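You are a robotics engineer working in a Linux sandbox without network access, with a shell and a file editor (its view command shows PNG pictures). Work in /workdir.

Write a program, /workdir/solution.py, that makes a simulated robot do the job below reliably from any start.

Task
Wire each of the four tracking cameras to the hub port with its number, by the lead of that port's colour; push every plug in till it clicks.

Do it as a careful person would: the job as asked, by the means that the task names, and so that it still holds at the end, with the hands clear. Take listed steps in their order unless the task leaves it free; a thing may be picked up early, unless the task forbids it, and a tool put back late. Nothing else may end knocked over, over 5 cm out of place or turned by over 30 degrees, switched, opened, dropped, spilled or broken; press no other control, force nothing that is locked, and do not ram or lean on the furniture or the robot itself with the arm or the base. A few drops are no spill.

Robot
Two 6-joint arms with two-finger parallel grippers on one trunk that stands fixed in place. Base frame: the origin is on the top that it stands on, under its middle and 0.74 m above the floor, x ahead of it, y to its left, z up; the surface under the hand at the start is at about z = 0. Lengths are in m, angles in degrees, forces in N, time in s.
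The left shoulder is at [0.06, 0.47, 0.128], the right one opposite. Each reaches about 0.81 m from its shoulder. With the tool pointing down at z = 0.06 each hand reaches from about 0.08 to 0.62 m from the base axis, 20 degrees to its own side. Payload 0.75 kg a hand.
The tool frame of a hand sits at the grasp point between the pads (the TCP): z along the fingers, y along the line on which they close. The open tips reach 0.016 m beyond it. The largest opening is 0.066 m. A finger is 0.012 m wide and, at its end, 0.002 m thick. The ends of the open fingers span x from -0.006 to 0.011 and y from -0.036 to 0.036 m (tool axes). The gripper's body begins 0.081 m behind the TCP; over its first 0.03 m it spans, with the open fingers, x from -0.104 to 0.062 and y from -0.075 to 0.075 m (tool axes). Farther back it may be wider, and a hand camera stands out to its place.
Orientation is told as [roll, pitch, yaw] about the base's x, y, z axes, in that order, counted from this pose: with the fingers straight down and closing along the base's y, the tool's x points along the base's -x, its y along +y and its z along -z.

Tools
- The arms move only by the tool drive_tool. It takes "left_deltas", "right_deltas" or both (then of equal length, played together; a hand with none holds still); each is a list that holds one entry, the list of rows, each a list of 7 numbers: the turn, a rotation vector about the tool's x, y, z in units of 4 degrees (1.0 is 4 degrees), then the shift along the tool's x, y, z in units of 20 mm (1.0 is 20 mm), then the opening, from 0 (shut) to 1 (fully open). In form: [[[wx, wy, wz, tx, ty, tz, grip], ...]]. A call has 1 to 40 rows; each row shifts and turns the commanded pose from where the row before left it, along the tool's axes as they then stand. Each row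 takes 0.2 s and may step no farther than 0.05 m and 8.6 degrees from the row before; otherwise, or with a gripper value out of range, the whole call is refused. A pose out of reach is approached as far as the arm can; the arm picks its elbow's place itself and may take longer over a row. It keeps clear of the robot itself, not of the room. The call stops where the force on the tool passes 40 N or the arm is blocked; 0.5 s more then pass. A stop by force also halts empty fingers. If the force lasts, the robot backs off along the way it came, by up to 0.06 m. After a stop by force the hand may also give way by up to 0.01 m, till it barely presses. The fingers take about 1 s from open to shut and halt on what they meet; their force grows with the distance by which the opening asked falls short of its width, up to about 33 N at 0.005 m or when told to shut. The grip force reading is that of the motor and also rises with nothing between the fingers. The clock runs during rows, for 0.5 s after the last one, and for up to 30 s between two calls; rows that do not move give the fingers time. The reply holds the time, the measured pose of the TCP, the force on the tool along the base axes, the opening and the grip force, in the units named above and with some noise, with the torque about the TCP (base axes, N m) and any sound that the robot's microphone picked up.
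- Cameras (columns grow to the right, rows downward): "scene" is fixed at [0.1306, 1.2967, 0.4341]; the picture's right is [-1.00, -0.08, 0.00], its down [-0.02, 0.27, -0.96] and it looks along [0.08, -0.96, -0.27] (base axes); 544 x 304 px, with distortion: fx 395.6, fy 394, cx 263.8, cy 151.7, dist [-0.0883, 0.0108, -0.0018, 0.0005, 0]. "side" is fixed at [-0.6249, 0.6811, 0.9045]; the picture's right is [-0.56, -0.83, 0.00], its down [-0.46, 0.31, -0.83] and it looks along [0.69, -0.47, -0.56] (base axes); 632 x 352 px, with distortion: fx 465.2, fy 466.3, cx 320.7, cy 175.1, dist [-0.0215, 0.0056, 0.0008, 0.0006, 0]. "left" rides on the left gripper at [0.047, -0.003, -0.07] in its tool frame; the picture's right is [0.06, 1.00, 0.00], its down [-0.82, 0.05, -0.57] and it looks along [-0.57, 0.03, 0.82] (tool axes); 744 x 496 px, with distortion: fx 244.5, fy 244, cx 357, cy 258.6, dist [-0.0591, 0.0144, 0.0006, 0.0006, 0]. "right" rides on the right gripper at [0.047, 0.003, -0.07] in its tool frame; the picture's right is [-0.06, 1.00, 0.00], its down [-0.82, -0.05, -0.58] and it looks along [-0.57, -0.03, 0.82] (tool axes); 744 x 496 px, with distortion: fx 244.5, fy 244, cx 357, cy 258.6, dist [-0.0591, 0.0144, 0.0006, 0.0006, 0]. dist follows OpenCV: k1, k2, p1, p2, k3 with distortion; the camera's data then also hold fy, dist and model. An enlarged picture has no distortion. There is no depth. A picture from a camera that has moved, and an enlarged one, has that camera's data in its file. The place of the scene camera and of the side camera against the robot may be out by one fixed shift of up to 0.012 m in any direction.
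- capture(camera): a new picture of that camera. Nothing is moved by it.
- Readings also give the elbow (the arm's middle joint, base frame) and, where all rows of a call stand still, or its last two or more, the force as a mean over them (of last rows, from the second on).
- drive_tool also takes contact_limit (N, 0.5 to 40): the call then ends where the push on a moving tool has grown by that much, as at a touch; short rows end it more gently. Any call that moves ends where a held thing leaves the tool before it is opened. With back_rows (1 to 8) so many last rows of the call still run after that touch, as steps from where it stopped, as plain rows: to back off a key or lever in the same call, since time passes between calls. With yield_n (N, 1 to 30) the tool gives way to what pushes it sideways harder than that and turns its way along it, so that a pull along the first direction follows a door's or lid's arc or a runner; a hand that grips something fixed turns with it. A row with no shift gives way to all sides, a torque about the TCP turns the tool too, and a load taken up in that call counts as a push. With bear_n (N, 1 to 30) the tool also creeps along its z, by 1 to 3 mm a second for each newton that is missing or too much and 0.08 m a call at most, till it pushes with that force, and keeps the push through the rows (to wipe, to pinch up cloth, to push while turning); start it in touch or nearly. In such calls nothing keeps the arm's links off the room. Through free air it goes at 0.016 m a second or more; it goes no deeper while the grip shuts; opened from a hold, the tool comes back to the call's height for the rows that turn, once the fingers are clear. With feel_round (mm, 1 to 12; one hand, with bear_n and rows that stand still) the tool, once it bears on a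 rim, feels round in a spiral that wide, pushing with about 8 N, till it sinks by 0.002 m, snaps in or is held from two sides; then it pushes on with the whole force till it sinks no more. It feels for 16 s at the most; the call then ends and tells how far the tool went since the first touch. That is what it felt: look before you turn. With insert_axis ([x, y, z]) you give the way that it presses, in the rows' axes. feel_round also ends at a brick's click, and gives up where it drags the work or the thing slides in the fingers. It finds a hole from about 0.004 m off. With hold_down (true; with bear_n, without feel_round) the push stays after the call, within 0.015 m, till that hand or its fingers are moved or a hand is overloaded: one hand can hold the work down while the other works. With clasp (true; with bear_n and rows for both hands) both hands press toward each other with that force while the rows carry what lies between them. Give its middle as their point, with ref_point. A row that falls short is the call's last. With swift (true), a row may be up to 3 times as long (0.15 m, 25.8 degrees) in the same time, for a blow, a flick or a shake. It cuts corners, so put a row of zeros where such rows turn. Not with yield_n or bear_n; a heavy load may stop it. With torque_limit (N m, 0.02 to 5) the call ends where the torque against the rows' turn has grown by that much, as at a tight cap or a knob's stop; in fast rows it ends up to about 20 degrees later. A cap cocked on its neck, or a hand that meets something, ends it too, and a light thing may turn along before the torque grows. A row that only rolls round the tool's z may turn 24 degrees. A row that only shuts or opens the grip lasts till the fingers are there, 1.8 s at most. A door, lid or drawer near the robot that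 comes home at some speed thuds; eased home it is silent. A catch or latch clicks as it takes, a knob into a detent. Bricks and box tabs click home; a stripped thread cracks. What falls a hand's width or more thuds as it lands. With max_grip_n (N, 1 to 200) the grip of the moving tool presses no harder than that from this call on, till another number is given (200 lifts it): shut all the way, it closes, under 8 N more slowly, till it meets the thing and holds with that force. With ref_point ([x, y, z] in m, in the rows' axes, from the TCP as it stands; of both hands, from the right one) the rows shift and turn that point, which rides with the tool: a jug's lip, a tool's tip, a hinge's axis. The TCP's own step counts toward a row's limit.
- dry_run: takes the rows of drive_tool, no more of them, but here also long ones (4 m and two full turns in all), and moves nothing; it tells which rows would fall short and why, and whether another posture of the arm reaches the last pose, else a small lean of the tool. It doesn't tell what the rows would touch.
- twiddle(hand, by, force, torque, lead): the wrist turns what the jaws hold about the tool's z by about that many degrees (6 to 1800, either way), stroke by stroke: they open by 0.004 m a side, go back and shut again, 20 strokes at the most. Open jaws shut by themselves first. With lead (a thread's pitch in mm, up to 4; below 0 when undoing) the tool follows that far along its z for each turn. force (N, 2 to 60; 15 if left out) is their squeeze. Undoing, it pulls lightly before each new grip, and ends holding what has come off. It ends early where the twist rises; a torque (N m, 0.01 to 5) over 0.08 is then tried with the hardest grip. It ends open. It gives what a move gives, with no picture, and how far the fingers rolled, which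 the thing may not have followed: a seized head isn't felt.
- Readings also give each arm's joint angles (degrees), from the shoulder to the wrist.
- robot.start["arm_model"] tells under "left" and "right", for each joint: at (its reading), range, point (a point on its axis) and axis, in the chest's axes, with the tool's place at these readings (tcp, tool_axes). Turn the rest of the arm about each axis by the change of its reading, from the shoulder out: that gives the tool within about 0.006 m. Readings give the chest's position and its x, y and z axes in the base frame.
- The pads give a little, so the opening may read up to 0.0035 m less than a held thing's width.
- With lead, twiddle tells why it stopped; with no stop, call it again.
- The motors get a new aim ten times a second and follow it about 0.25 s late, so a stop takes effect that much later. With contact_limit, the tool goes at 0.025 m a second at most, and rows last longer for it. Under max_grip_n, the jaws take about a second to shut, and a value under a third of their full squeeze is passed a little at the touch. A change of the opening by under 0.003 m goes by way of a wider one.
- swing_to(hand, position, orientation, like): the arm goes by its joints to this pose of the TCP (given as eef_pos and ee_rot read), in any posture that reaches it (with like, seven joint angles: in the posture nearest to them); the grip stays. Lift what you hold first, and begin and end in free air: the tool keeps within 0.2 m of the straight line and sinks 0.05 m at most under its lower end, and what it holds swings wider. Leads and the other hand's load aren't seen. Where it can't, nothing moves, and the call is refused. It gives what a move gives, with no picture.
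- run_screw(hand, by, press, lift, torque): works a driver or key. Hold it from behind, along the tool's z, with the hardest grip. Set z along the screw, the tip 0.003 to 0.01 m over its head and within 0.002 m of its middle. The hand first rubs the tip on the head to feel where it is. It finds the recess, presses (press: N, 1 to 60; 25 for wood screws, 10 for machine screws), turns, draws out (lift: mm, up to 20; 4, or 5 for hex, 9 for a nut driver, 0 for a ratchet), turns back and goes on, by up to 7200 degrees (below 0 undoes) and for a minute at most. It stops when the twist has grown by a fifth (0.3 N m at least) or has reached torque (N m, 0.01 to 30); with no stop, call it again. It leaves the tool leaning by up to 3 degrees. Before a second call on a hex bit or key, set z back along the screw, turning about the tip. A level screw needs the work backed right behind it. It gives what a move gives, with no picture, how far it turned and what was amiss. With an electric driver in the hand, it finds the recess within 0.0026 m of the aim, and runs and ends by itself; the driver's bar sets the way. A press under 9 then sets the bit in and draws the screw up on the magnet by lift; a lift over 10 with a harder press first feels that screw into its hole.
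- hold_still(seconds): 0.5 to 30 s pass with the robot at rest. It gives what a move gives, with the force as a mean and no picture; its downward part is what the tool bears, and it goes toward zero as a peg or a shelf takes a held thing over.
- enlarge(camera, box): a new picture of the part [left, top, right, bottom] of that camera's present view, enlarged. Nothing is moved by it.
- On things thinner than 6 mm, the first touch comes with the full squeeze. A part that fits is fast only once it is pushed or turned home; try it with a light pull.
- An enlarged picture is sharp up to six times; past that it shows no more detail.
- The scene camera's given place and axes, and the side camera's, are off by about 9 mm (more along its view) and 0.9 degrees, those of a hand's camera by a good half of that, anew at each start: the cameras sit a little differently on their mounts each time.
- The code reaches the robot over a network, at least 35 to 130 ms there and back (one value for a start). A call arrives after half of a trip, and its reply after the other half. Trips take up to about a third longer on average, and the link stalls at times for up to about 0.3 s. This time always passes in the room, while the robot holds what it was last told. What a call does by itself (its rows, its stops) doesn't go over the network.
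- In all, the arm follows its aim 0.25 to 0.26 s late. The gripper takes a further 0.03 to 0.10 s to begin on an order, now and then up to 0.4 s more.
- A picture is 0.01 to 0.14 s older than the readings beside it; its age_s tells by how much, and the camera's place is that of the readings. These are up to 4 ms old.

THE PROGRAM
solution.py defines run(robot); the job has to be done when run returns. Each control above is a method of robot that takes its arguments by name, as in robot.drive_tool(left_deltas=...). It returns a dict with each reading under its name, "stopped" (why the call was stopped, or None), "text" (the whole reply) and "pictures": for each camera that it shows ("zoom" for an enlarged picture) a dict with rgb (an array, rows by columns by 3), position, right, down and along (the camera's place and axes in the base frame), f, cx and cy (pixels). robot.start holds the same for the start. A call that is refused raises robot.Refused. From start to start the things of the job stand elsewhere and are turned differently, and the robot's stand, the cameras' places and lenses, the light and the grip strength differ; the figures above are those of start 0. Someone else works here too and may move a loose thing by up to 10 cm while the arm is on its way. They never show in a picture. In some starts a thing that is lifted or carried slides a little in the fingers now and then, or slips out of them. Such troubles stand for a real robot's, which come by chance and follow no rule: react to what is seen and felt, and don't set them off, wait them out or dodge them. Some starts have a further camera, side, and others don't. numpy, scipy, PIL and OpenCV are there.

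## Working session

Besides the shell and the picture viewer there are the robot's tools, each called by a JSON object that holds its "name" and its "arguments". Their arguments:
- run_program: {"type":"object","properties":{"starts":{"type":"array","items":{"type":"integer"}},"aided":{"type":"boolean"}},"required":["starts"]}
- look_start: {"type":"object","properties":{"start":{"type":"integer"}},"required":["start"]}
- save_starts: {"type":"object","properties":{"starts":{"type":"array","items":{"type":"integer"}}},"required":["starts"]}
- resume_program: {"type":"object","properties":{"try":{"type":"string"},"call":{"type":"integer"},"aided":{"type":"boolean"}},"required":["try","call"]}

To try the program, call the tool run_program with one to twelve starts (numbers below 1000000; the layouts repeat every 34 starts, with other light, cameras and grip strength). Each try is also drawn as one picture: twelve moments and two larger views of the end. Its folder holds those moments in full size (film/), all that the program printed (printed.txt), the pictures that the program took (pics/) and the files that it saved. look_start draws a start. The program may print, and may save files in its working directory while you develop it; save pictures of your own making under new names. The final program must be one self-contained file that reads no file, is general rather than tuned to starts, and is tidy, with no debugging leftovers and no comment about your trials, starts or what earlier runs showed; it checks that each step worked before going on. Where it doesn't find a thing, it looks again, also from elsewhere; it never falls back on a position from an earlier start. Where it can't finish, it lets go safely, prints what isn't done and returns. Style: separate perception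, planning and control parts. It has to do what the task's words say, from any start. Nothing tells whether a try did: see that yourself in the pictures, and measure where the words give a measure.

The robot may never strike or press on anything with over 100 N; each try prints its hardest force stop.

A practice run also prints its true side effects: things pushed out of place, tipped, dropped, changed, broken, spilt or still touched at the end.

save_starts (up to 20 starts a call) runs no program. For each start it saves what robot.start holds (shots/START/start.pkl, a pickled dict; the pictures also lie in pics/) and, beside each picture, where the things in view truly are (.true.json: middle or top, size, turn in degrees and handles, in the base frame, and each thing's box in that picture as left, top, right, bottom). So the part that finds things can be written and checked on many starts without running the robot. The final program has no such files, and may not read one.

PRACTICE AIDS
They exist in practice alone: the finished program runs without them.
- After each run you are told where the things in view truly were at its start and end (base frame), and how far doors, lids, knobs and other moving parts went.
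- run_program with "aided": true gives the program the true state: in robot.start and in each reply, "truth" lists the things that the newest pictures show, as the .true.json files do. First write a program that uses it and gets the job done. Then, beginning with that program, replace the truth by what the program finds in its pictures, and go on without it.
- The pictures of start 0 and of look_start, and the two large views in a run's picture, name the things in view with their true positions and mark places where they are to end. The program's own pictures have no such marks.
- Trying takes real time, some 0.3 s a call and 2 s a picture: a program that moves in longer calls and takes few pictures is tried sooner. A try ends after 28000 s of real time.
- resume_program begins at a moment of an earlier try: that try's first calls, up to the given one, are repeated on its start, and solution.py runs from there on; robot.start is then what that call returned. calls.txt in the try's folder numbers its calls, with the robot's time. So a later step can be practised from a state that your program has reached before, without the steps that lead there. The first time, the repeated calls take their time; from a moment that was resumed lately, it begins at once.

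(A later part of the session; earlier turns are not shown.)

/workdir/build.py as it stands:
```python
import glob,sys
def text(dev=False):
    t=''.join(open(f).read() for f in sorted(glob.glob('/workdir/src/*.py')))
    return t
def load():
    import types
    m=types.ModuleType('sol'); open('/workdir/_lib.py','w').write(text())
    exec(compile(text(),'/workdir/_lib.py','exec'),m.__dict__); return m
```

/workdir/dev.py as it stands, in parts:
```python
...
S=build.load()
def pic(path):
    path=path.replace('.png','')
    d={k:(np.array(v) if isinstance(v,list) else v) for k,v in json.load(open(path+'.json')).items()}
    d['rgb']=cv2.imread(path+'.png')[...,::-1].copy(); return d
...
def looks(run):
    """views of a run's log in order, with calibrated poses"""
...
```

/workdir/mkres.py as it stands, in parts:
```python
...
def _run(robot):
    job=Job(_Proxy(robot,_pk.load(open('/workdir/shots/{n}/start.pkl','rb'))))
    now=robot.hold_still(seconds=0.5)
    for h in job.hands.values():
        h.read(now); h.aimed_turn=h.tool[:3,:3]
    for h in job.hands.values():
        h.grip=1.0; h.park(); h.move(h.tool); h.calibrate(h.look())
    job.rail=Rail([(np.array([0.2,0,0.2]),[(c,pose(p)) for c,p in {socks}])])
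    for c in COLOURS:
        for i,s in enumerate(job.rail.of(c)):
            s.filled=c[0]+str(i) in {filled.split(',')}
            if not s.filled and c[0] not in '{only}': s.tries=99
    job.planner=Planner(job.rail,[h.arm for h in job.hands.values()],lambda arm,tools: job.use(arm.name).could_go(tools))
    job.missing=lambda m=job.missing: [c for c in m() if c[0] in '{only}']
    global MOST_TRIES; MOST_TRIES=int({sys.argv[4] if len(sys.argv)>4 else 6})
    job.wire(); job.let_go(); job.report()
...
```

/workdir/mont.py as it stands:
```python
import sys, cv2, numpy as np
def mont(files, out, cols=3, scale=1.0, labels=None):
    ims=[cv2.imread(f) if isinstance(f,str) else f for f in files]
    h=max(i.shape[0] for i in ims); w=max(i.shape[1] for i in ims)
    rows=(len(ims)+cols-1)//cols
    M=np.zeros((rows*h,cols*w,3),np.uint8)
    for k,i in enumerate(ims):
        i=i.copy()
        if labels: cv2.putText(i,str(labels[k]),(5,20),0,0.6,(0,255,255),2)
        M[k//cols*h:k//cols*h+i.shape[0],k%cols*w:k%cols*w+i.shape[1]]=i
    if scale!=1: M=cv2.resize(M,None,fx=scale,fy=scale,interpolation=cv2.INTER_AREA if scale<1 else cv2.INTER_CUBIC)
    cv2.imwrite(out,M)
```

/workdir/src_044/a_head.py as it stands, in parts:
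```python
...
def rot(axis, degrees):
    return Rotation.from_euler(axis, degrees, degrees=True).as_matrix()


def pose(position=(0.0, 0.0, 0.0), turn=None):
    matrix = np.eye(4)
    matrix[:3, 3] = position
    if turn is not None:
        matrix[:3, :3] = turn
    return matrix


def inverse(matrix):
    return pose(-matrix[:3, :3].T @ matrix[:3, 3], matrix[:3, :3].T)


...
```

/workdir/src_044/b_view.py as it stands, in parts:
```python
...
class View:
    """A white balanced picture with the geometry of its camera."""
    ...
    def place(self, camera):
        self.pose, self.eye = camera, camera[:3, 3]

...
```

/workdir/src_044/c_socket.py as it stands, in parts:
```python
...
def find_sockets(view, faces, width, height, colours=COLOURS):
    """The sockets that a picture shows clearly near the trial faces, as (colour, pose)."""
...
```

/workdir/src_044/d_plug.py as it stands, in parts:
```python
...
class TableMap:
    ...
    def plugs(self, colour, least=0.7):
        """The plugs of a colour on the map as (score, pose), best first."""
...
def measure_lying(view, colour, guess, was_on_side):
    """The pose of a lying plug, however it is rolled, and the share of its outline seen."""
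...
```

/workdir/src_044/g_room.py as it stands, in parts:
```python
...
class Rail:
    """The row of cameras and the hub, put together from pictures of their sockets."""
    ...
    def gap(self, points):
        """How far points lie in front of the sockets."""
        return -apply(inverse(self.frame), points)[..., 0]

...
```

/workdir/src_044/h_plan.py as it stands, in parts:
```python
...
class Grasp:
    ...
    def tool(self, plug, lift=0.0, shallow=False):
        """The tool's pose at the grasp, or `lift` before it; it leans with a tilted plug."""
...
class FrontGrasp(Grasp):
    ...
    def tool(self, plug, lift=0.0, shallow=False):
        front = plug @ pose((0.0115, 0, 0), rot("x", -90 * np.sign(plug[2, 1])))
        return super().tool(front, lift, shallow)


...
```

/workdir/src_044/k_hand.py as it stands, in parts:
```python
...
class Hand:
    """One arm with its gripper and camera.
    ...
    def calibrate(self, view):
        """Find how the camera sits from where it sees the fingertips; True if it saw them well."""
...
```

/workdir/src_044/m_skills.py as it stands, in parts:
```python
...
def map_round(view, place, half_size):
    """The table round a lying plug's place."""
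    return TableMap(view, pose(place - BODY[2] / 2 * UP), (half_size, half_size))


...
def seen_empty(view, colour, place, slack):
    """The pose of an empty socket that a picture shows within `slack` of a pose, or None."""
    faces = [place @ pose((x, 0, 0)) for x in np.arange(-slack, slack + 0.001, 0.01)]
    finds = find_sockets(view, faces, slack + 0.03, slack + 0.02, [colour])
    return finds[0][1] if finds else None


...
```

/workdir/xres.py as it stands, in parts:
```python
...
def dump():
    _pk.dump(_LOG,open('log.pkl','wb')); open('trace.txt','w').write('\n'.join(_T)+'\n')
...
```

View /workdir/v/a.png

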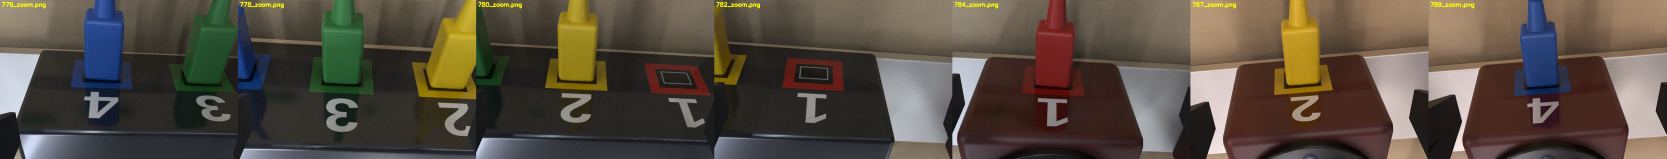

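```bash
cd /workdir && python3 - <<'EOF'
import glob,cv2,json
from mont import mont
d='runs/044_start3426'
calls=[l.split() for l in open(d+'/calls.txt')]
pt=[(int(c[0]),float(c[1])) for c in calls if c[3] in('capture','enlarge')]
fs=sorted([f for f in glob.glob(d+'/pics/*.png') if not f.split('/')[-1].startswith('000')],key=lambda f:int(f.split('/')[-1].split('_')[0]))
print(len(pt),len(fs))
sel=[(f,p) for f,p in zip(fs,pt) if 385<p[1]<585 and 'zoom' not in f]
print(len(sel))
sel=sel[:30]
mont([cv2.resize(cv2.imread(f),(744,496)) for f,_ in sel],'v/a.png',6,0.42,['c%d %ds %s'%(p[0],p[1],[round(v,2) for v in json.load(open(f[:-4]+'.json'))['position']]) for f,p in sel])
EOF
```

```text
259 259
46
```

View /workdir/v/a.png

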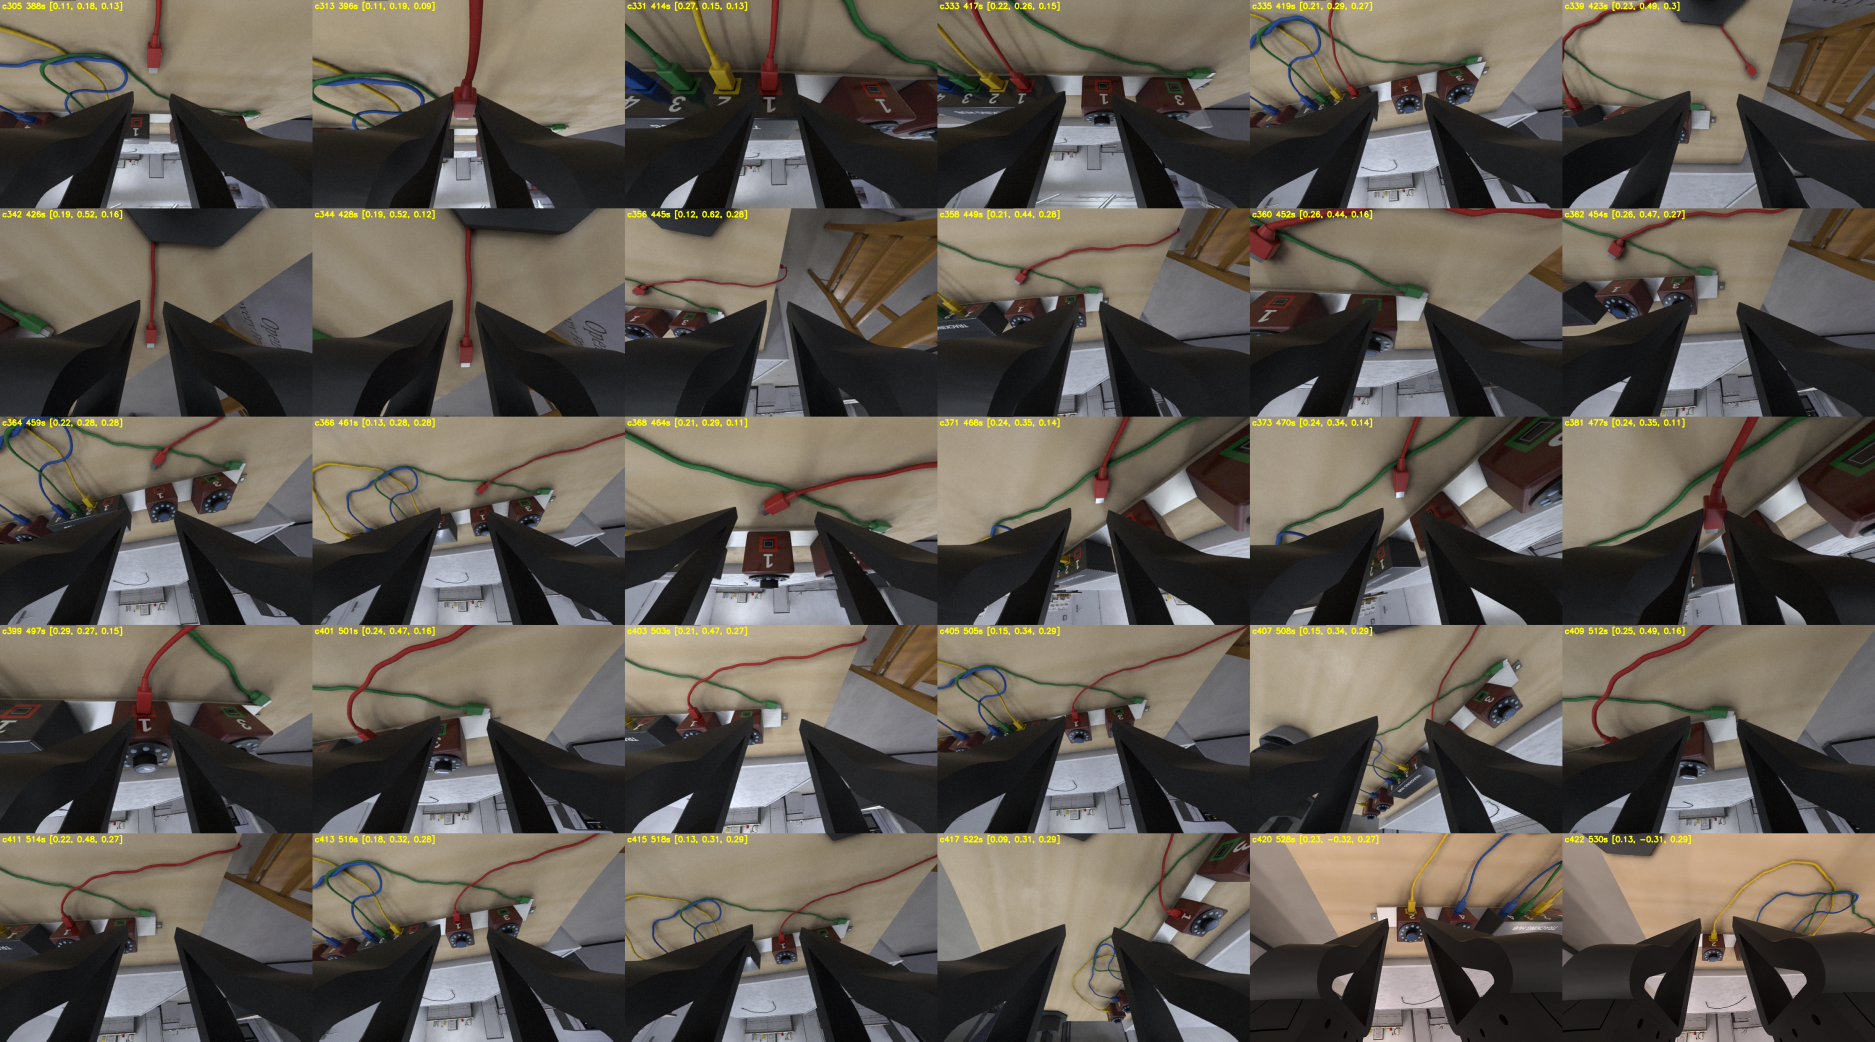

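{"name": "save_starts", "arguments": {"starts": [3426]}}

```text
shots/3426: start.pkl, pics/000_scene.true.json, pics/000_right.true.json, pics/000_left.true.json, pics/000_side.true.json
```

```bash
cd /workdir && cat > rep.py <<'EOF'
from dev import *
def replay(d,n):
    class R: start=pickle.load(open(f'shots/{n}/start.pkl','rb'))
    hands={k:S.Hand(R,k) for k in S.HANDS}
    calls=[l.split() for l in open(d+'/calls.txt')]
    pt=[int(c[0]) for c in calls if c[3] in('capture','enlarge')]
    fs=sorted([f for f in glob.glob(d+'/pics/*.png') if not f.split('/')[-1].startswith('000')],key=lambda f:int(f.split('/')[-1].split('_')[0]))
    files=dict(zip(pt,fs))
    def get(c,name=None):
        f=files[c]; h=hands[name or ('left' if 'left' in f else 'right')]
        v=S.View(pic(f),h.gains); h.tool=v.pose@S.inverse(h.told_mount); v.place(h.tool@h.mount); return v
    for c in pt[:2]:
        v=get(c); h=hands['left' if 'left' in files[c] else 'right']; h.calibrate(v)
    return hands,files,get
D=lambda T:'%s %s'%(np.round(T[:3,3]*1000).astype(int).tolist(),np.round(S.Rotation.from_matrix(T[:3,:3]).as_euler('xyz',degrees=True)).astype(int).tolist())
EOF
cat > t45.py <<'EOF'
from rep import *
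hands,files,get=replay('runs/044_start3426',3426)
pics=[]
for c in sorted(files)[2:6]:
    v=get(c); faces=[S.pose((face,v.eye[1],0.036),S.rot('z',yaw)) for yaw in(-7,7) for face in v.eye[0]+np.arange(0.1,0.42,0.02)]
    f=S.find_sockets(v,faces,0.42,0.05)
    if f: pics.append((v.eye,f))
    if pics and len(S.Rail(pics).sockets)==8: break
rail=S.Rail(pics); print(D(rail.frame),[(s.colour[0],D(s.rough)[:16]) for s in rail.sockets])
pickle.dump([(e,f) for e,f in pics],open('rail3426.pkl','wb'))
for c in (335,339,358,360,362,364,401,403,405,409,411,413):
    v=get(c); t=S.map_round(v,np.array([0.3,0.45,0.0075]),0.2)
    print(c,[(k[0],round(float(s),2),D(p),int(1000*rail.gap(p[:3,3]))) for k in ('green','red') for s,p in t.plugs(k,0.55)])
EOF
sleep 20; ls shots/3426 && python3 t45.py
```

```text
pics
start.pkl
[374, 100, 23] [0, 0, 5] [('r', '[354, 308, 18] ['), ('r', '[368, 171, 21] ['), ('y', '[373, 122, 22] ['), ('g', '[377, 74, 24] [0'), ('g', '[343, 438, 13] ['), ('b', '[382, 26, 25] [0'), ('b', '[395, -109, 29] '), ('y', '[403, -228, 34] ')]
335 [('g', 0.98, '[328, 451, 8] [0, 0, 99]', 13), ('r', 0.74, '[387, 428, 8] [0, 0, 47]', -42), ('r', 0.73, '[377, 460, 8] [0, 0, 40]', -36), ('r', 0.71, '[382, 262, 8] [0, 0, -91]', -22), ('r', 0.63, '[429, 397, 8] [0, 0, -2]', -81), ('r', 0.62, '[404, 266, 8] [0, 0, -99]', -44)]
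339 [('g', 0.83, '[372, 453, 8] [0, 0, 97]', -30), ('r', 1.0, '[244, 583, 8] [0, 0, 49]', 85), ('r', 0.55, '[413, 434, 8] [0, 0, 170]', -69)]
358 [('g', 0.99, '[359, 465, 8] [0, 0, 85]', -18), ('r', 1.0, '[325, 273, 8] [0, 0, -49]', 32), ('r', 0.78, '[408, 432, 8] [0, 0, 3]', -63), ('r', 0.76, '[411, 364, 8] [0, 0, -27]', -61), ('r', 0.64, '[417, 259, 8] [0, 0, -45]', -56), ('r', 0.6, '[437, 270, 8] [0, 0, -37]', -78)]
360 [('g', 1.0, '[359, 476, 8] [0, 0, 86]', -19), ('r', 0.92, '[334, 280, 8] [0, 0, -42]', 23), ('r', 0.75, '[405, 375, 8] [0, 0, -53]', -55), ('r', 0.65, '[478, 423, 8] [0, 0, -6]', -132), ('r', 0.63, '[417, 294, 8] [0, 0, 94]', -59), ('r', 0.62, '[396, 431, 8] [0, 0, -179]', -51), ('r', 0.6, '[466, 458, 8] [0, 0, 128]', -123), ('r', 0.59, '[420, 269, 8] [0, 0, -79]', -61), ('r', 0.59, '[407, 443, 8] [0, 0, 139]', -64)]
362 [('g', 1.0, '[368, 463, 8] [0, 0, 84]', -27), ('r', 1.0, '[332, 264, 8] [0, 0, -50]', 26), ('r', 0.74, '[412, 418, 8] [0, 0, 109]', -67), ('r', 0.62, '[423, 353, 8] [0, 0, -97]', -71)]
364 [('g', 0.96, '[327, 463, 8] [0, 0, 82]', 13), ('r', 1.0, '[294, 289, 8] [0, 0, -49]', 62), ('r', 0.71, '[381, 425, 8] [0, 0, 51]', -36), ('r', 0.7, '[368, 459, 8] [0, 0, -118]', -26), ('r', 0.66, '[422, 395, 8] [0, 0, -4]', -75), ('r', 0.63, '[365, 386, 8] [0, 0, -172]', -17)]
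401 [('g', 1.0, '[363, 477, 8] [0, 0, 82]', -23), ('r', 0.62, '[400, 431, 8] [0, 0, 166]', -56), ('r', 0.59, '[424, 432, 8] [0, 0, 124]', -79)]
403 [('g', 1.0, '[366, 466, 8] [0, 0, 80]', -25), ('r', 0.79, '[421, 421, 8] [0, 0, 6]', -76), ('r', 0.74, '[407, 363, 8] [0, 0, 153]', -56), ('r', 0.65, '[401, 421, 8] [0, 0, 172]', -56)]
405 [('g', 0.96, '[324, 471, 8] [0, 0, 78]', 15), ('r', 0.75, '[392, 394, 8] [0, 0, 16]', -45), ('r', 0.74, '[365, 390, 8] [0, 0, -178]', -17), ('r', 0.62, '[391, 449, 8] [0, 0, 4]', -48)]
409 [('g', 1.0, '[367, 477, 8] [0, 0, 83]', -27), ('r', 0.71, '[492, 382, 8] [0, 0, -90]', -143), ('r', 0.64, '[406, 435, 8] [0, 0, 172]', -62)]
411 [('g', 1.0, '[367, 466, 8] [0, 0, 80]', -26), ('r', 0.85, '[422, 423, 8] [0, 0, -5]', -77), ('r', 0.77, '[422, 354, 8] [0, 0, -31]', -71)]
413 [('g', 0.95, '[324, 467, 8] [0, 0, 79]', 15), ('r', 0.78, '[364, 389, 8] [0, 0, -167]', -16), ('r', 0.71, '[387, 461, 8] [0, 0, 107]', -45), ('r', 0.68, '[393, 423, 8] [0, 0, 51]', -48)]
```

```bash
cd /workdir && cat > t46.py <<'EOF'
from rep import *
hands,files,get=replay('runs/044_start3426',3426)
for c in (360,401,409):
    v=get(c); t=S.map_round(v,np.array([0.33,0.46,0.0075]),0.13)
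    for s,p in t.plugs('green')[:1]:
        f,seen=S.measure_lying(v,'green',p,False); print(c,D(hands['left'].tool),D(p),'->',D(f),round(seen,2))
# seat checks: colour share where the body's top should be
import re
vals=[]
for run in sorted(glob.glob('runs/037_start*')+glob.glob('runs/033_start*')):
    log,g=looks(run)
    for tag,kw in log:
        if tag=='seat':
            v=g(kw['view']); v.place(kw['view']['pose']); k=kw['socket']
            vals.append((S.seen_empty(v,kw['colour'],k,0.01) is not None,run[-10:],kw['view']['n'],kw['colour']))
print(len(vals),[x for x in vals if x[0]])
cs=[c for c in sorted(files) if 'zoom' in files[c] and json.load(open(files[c][:-4]+'.json'))['f']>800]
print(cs)
v=get(cs[3],'left')
for x in (0.365,0.375,0.385):
  for z in (0.025,0.035):
    g=S.pose((x,0.148,z)); e=S.seen_empty(v,'red',g,0.01); print(x,z,None if e is None else D(e))
EOF
python3 t46.py; grep -h -o 'lying #[0-9]* [a-z]* \[[^]]*\]' runs/03[37]_*/trace.txt | sed 's/.*, //; s/\]//' | sort -n | awk '{a[NR]=$1} END{print NR, a[1],a[2],a[3],a[5],a[10],a[20],a[int(NR/2)],a[NR-5],a[NR]}'
```

```text
360 [321, 449, 102] [-180, 15, -171] [359, 476, 8] [0, 0, 86] -> [364, 479, 1] [10, 2, 84] 0.75
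401 [310, 465, 108] [-179, 16, 172] [363, 477, 8] [0, 0, 82] -> [367, 478, 3] [10, 0, 81] 0.79
409 [314, 478, 104] [-179, 15, 169] [367, 477, 8] [0, 0, 83] -> [368, 478, 7] [11, 4, 78] 0.78
176 [(True, '33_start49', 169, 'red'), (True, '33_start49', 170, 'red'), (True, '33_start49', 184, 'red'), (True, '33_start51', 172, 'red')]
[721, 723, 725, 727, 729, 732, 734]
0.365 0.025 [371, 149, 32] [-2, 3, 6]
0.365 0.035 [371, 149, 32] [-2, 3, 6]
0.375 0.025 [371, 149, 32] [-2, 3, 6]
0.375 0.035 [371, 149, 32] [-2, 3, 6]
0.385 0.025 [371, 149, 32] [-2, 3, 6]
0.385 0.035 [371, 149, 32] [-2, 3, 6]
543 -29.9 -27.5 -9.2 -8.3 -5.8 -2.8 6.8 19.9 24.2
```

```bash
cd /workdir && wc -l src/*.py && cat src/p_job.py
```

```text
    89 src/a_head.py
   143 src/b_view.py
   146 src/c_socket.py
   285 src/d_plug.py
    62 src/e_finger.py
   136 src/f_reach.py
   115 src/g_room.py
   316 src/h_plan.py
   159 src/k_hand.py
   385 src/m_skills.py
   282 src/p_job.py
  2118 total
# ======================================================================== job

MOST_TRIES = 40         # of taking or moving a plug, for each socket
MOST_FUMBLES = 4        # vain tries in a row at taking a plug, before it is moved by its lead
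MOST_PULLS = 5          # at a lead, before its plug is taken even with another lead across it
MOST_SEARCHES = 15
MOST_ROUNDS = 6         # of wiring and checking
SEATED_GAP = 0.0016     # the most that a plug which is home is seen to stand out
VIEW_SHIFTS = ((0, 0), (-0.07, 0.05), (-0.07, -0.05), (0, 0.08), (-0.12, 0), (0, -0.08))


class Job:
    def __init__(self, robot):
        self.robot = robot
        self.hands = {name: Hand(robot, name) for name in HANDS}
        self.rail = self.planner = None
        self.plugs, self.set_aside, self.loose = [], [], []

    def use(self, name):
        """A hand, with the other one out of its way."""
        for hand in self.hands.values():
            if hand.name != name:
                hand.park()
        return self.hands[name]

    def get_ready(self):
        """Bring both arms into their working posture and find how their cameras sit."""
        for hand in self.hands.values():
            hand.swing(pose((0.13, 0.3 * hand.side, 0.26), tool_turn(0, 0)))
        for hand in self.hands.values():
            for x, y, pitch in ((0.13, 0.3, 0), (0.17, 0.24, -10), (0.2, 0.3, -15)):
                hand.move(pose((x, y * hand.side, 0.26), tool_turn(0, pitch)))
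                if hand.calibrate(hand.look()):
                    break

    def scan_rail(self, hand, x, y):
        """The camera's place and the empty sockets that it sees, looking ahead from a place."""
        least = 0.17 if abs(y) < 0.3 else 0.26
        hand.travel(pose((max(x, least), y, 0.17), tool_turn(0, 36)))
        view = hand.look()
        faces = [pose((face, view.eye[1], 0.036), rot("z", yaw)) for yaw in (-7, 7)
                 for face in view.eye[0] + np.arange(0.1, 0.42, 0.02)]
        return view.eye, find_sockets(view, faces, 0.42, 0.05)

    def find_rail(self):
        """Look along the rail until both sockets of every colour are known."""
        pictures, blind = [], itertools.cycle((0.19, 0.32, 0.26, 0.38))
        for y in (0.22, 0.36, 0.08, 0.46, 0.28, 0.14, 0.0):
            for name, hand in self.hands.items():
                x = self.rail.face_x(y * hand.side) - 0.14 if self.rail else next(blind)
                eye, finds = self.scan_rail(hand if y == 0.22 else self.use(name), x, y * hand.side)
                if finds:
                    pictures.append((eye, finds))
                    self.rail = Rail(pictures)
            if self.rail and len(self.rail.sockets) == 2 * len(COLOURS):
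                break
        if self.rail:
            self.planner = Planner(self.rail, [hand.arm for hand in self.hands.values()],
                                   lambda arm, tools: self.use(arm.name).could_go(tools))

    def missing(self):
        """The colours of which fewer plugs have been seen clearly than sockets are empty."""
        return [colour for colour in COLOURS
                if sum(p.colour == colour and p.score > 0.82 for p in self.plugs)
                < sum(not s.filled for s in self.rail.of(colour))]

    def note(self, plugs):
        """Add plugs to those known; of two sightings of one plug the clearer is kept."""
        known, self.plugs = self.plugs + plugs, []
        for plug in sorted(known, key=lambda plug: -plug.score):
            if all(distance(p.pose, plug.pose) > 0.06
                   for p in self.plugs if p.colour == plug.colour):
                self.plugs.append(plug)

    def look_for_plugs(self, hand, x, y):
        room, missing = self.planner.room, self.missing()
        table = map_round(look_down(hand, room, x, y), np.array([x, y, BODY[2] / 2]), 0.28)
        self.note(loose_plugs(table, self.rail, missing) + hidden_plugs(table, room, missing))

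    def search(self, offset):
        """Look over the table strip by strip until no plug is missing.

        Plugs that were set aside count again, as unclear finds.
        """
        self.note([plug for plug in self.set_aside if not plug.hidden])
        self.set_aside = []
        for y, first in ((0.3, 0.1), (0.08, 0.1), (0.5, 0.18)):
            for name, hand in self.hands.items():
                last = self.rail.face_x(y * hand.side) - 0.07
                for x in np.linspace(last, first, int(np.ceil(abs(last - first) / 0.14)) + 1):
                    if self.missing():
                        self.look_for_plugs(self.use(name), x + offset, (y - offset) * hand.side)

    def take(self, hand, socket, plug, grasp, room):
        """Take a plug as planned; False if it has to be planned anew."""
        planned_for, was_covered = plug.pose, bool(plug.covers)
        careful = socket.pulls < MOST_PULLS
        hand.grip = grasp.opening / FULL_OPENING
        hand.travel(grasp.tool(plug.pose, HOVER))
        socket.fumbles += 1
        if not sight_plug(hand.look(), self.rail, plug, 0.13):
            self.plugs.remove(plug)
            self.look_for_plugs(hand, *planned_for[:2, 3])
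            return False
        if plug.covers and careful:
            socket.fumbles = MOST_FUMBLES * was_covered
            return False
        if (distance(planned_for, plug.pose) > 0.045 or on_side(plug.pose) != on_side(planned_for)
                or abs(wrap(heading(plug.pose) - heading(planned_for))) > 25
                or not self.planner.feasible(hand.arm, grasp, plug.pose, room=room)
                or not self.planner.allowed(hand.arm, grasp, plug.pose, 0.003)):
            return False
        if not (close_in(hand, self.rail, plug, grasp) and grip_plug(hand, plug, grasp)):
            return False
        alone = not careful or lift_alone(hand, plug, grasp)
        socket.fumbles = 0 if alone else MOST_FUMBLES
        return alone

    def put_down(self, hand, plug, grasp, spot, socket, other_end):
        """Carry a plug to a place and set it down where no other lead lies."""
        release = grasp.released()
        spot = pose((*spot[:2, 3], resting_height(plug.pose)), spot[:3, :3])
        if hand.carry(release.tool(spot, 0.055), self.rail):
            clutter = map_round(hand.look(), spot[:3, 3], 0.1).clutter(plug.colour)
            free = self.planner.spot(hand.arm, grasp, plug.pose, socket, other_end, spot, clutter)
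            spot = spot if free is None else free
            hand.move(release.tool(spot, 0.04), rest=0)
            plug.pose, plug.covers = spot, []
        else:
            plug.pose = pose((*hand.tool[:2, 3], spot[2, 3]), spot[:3, :3])
        if hand.holds():
            set_down(hand, release.tool(plug.pose))

    def pull_out(self, socket, plug):
        """Draw a plug that can't be taken where it lies into the open by its lead.

        The plug has to be found anew afterwards, unless the hand merely missed the lead.
        """
        socket.fumbles, socket.pulls = 0, socket.pulls + 1
        place = np.r_[plug.pose[:2, 3], np.clip(plug.pose[2, 3], 0, BODY[2] / 2)]
        hand = self.use("left" if place[1] > 0 else "right")
        x, y = place[:2] + VIEW_SHIFTS[(socket.pulls - 1) % len(VIEW_SHIFTS)]
        table = map_round(look_down(hand, self.planner.room, x, y), place, 0.25)
        plan = self.planner.pull(plug.pose, table.pieces_behind(plug.colour, plug.pose),
                                 table.clutter(plug.colour), socket.missed)
        self.plugs.remove(plug)
        if plan is None:
            self.set_aside.append(Plug(plug.colour, plug.pose, min(plug.score, 0.5), plug.hidden))
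            return
        arm, grasp, piece, step = plan
        hand = self.use(arm.name)
        if catch_lead(hand, plug.colour, piece, grasp):
            self.look_for_plugs(hand, *(place + draw_lead(hand, step))[:2])
        else:
            socket.missed.append(piece)
            self.note([] if plug.hidden else [plug])

    def move_plug(self, socket, plug, other_end):
        """Bring a plug to where it can be taken straight to its socket."""
        plan = self.planner.shift(plug.pose, socket, other_end)
        if plan is None:
            self.pull_out(socket, plug)
            return
        arm, grasp, spot = plan
        hand = self.use(arm.name)
        room = min(self.planner.clearance(arm, grasp, plug.pose) - 0.012, 0.006)
        if self.take(hand, socket, plug, grasp, room):
            self.put_down(hand, plug, grasp, spot, socket, other_end)
            socket.spots.append(spot)

    def deliver(self, hand, socket, plug, grasp, other_end):
        """Plug in what a hand holds, or else put it down before its socket."""
        socket.filled = plug_in(hand, self.rail, socket, grasp)
        if hand.holds():
            spot = seated(socket.level(hand.name), CARRY_GAP)
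            self.put_down(hand, plug, grasp, spot, socket, other_end)
        else:
            self.plugs.remove(plug)

    def knows(self, arm, socket, pitch):
        """Whether a hand has measured a socket; if not, it does so now."""
        if arm.name in socket.close:
            return True
        socket.tries -= sight_socket(self.use(arm.name), socket, pitch)
        return False

    def pass_on(self, socket, plug, plan, other_end):
        """Set a plug upright by a hand-over and plug it in."""
        giver, taker = self.use(plan.giver.name), self.hands[plan.taker.name]
        if self.take(giver, socket, plug, plan.lift, 0.008):
            if hand_over(giver, taker, plug.colour, plan):
                self.deliver(taker, socket, plug, plan.grasp, other_end)
            else:
                set_down(giver, plan.lift.tool(plug.pose))

    def work_on(self, socket, plug, other_end):
        """One step toward filling a socket: measure it, move its plug within reach, or plug in."""
        socket.tries += 1
        for other in self.rail.sockets:
            other.secured = False
        fresh = socket.fumbles < MOST_FUMBLES - 1
        if plug.hidden or socket.fumbles >= MOST_FUMBLES:
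            self.pull_out(socket, plug)
        elif fresh and (plan := self.planner.handover(plug.pose, socket, other_end)):
            if self.knows(plan.taker, socket, plan.grasp.pitch):
                self.pass_on(socket, plug, plan, other_end)
        elif fresh and (plan := self.planner.direct(plug.pose, socket)):
            arm, grasp = plan
            hand = self.use(arm.name)
            if self.knows(arm, socket, grasp.pitch) and self.take(hand, socket, plug, grasp, 0.008):
                self.deliver(hand, socket, plug, grasp, other_end)
        else:
            self.move_plug(socket, plug, other_end)

    def wire(self):
        """Work until every socket is filled or has had its tries."""
        searches = 0
        while any(not s.filled and s.tries < MOST_TRIES for s in self.rail.sockets):
            task = self.planner.next_task(self.plugs, MOST_TRIES)
            if task is not None:
                try:
                    self.work_on(*task)
                except self.robot.Refused:
                    self.let_go()
            elif searches < MOST_SEARCHES:
                self.search((0, 0.04, -0.03)[searches % 3])
                searches += 1
            else:
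                return

    def doubtful(self):
        """The sockets whose plugs are not seen to be home, nor have just been pushed again."""
        sockets = []
        for socket in sorted(self.rail.sockets, key=lambda s: (s.pushed_by or "", s.rough[1, 3])):
            if socket.filled:
                gap = sight_seat(self.use(socket.pushed_by), socket)
                if not (socket.secured if gap is None else gap < SEATED_GAP):
                    sockets.append(socket)
        return sockets

    def secure(self, socket):
        """Push a plug once more, or note that it has come out."""
        socket.filled = socket.secured = push_again(self.use(socket.pushed_by), socket)
        socket.pushes += 1

    def do(self):
        self.get_ready()
        self.find_rail()
        for _ in range(MOST_ROUNDS if self.rail else 0):
            self.wire()
            self.loose = self.doubtful()
            if not self.loose:
                break
            for socket in self.loose:
                self.secure(socket)

    def let_go(self):
        """Put down whatever the hands hold and take them clear."""
        for hand in self.hands.values():
            if hand.holds():
                set_down(hand, shifted(hand.tool, (0.012 - hand.tool[2, 3]) * UP))
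            hand.grip = 1.0
            hand.park()

    def report(self):
        """Tell what is not done."""
        for colour in COLOURS:
            filled = sum(s.filled for s in self.rail.of(colour)) if self.rail else 0
            if filled < 2:
                print(f"Not done: the {colour} lead has {filled} of its 2 plugs in.")
        for socket in self.loose:
            print(f"Not sure: a {socket.colour} plug was not seen to be all the way in.")


def run(robot):
    job = Job(robot)
    try:
        job.do()
    except robot.Refused as refusal:
        print("Stopped, as the robot refused a call:", refusal)
    job.let_go()
    job.report()
```

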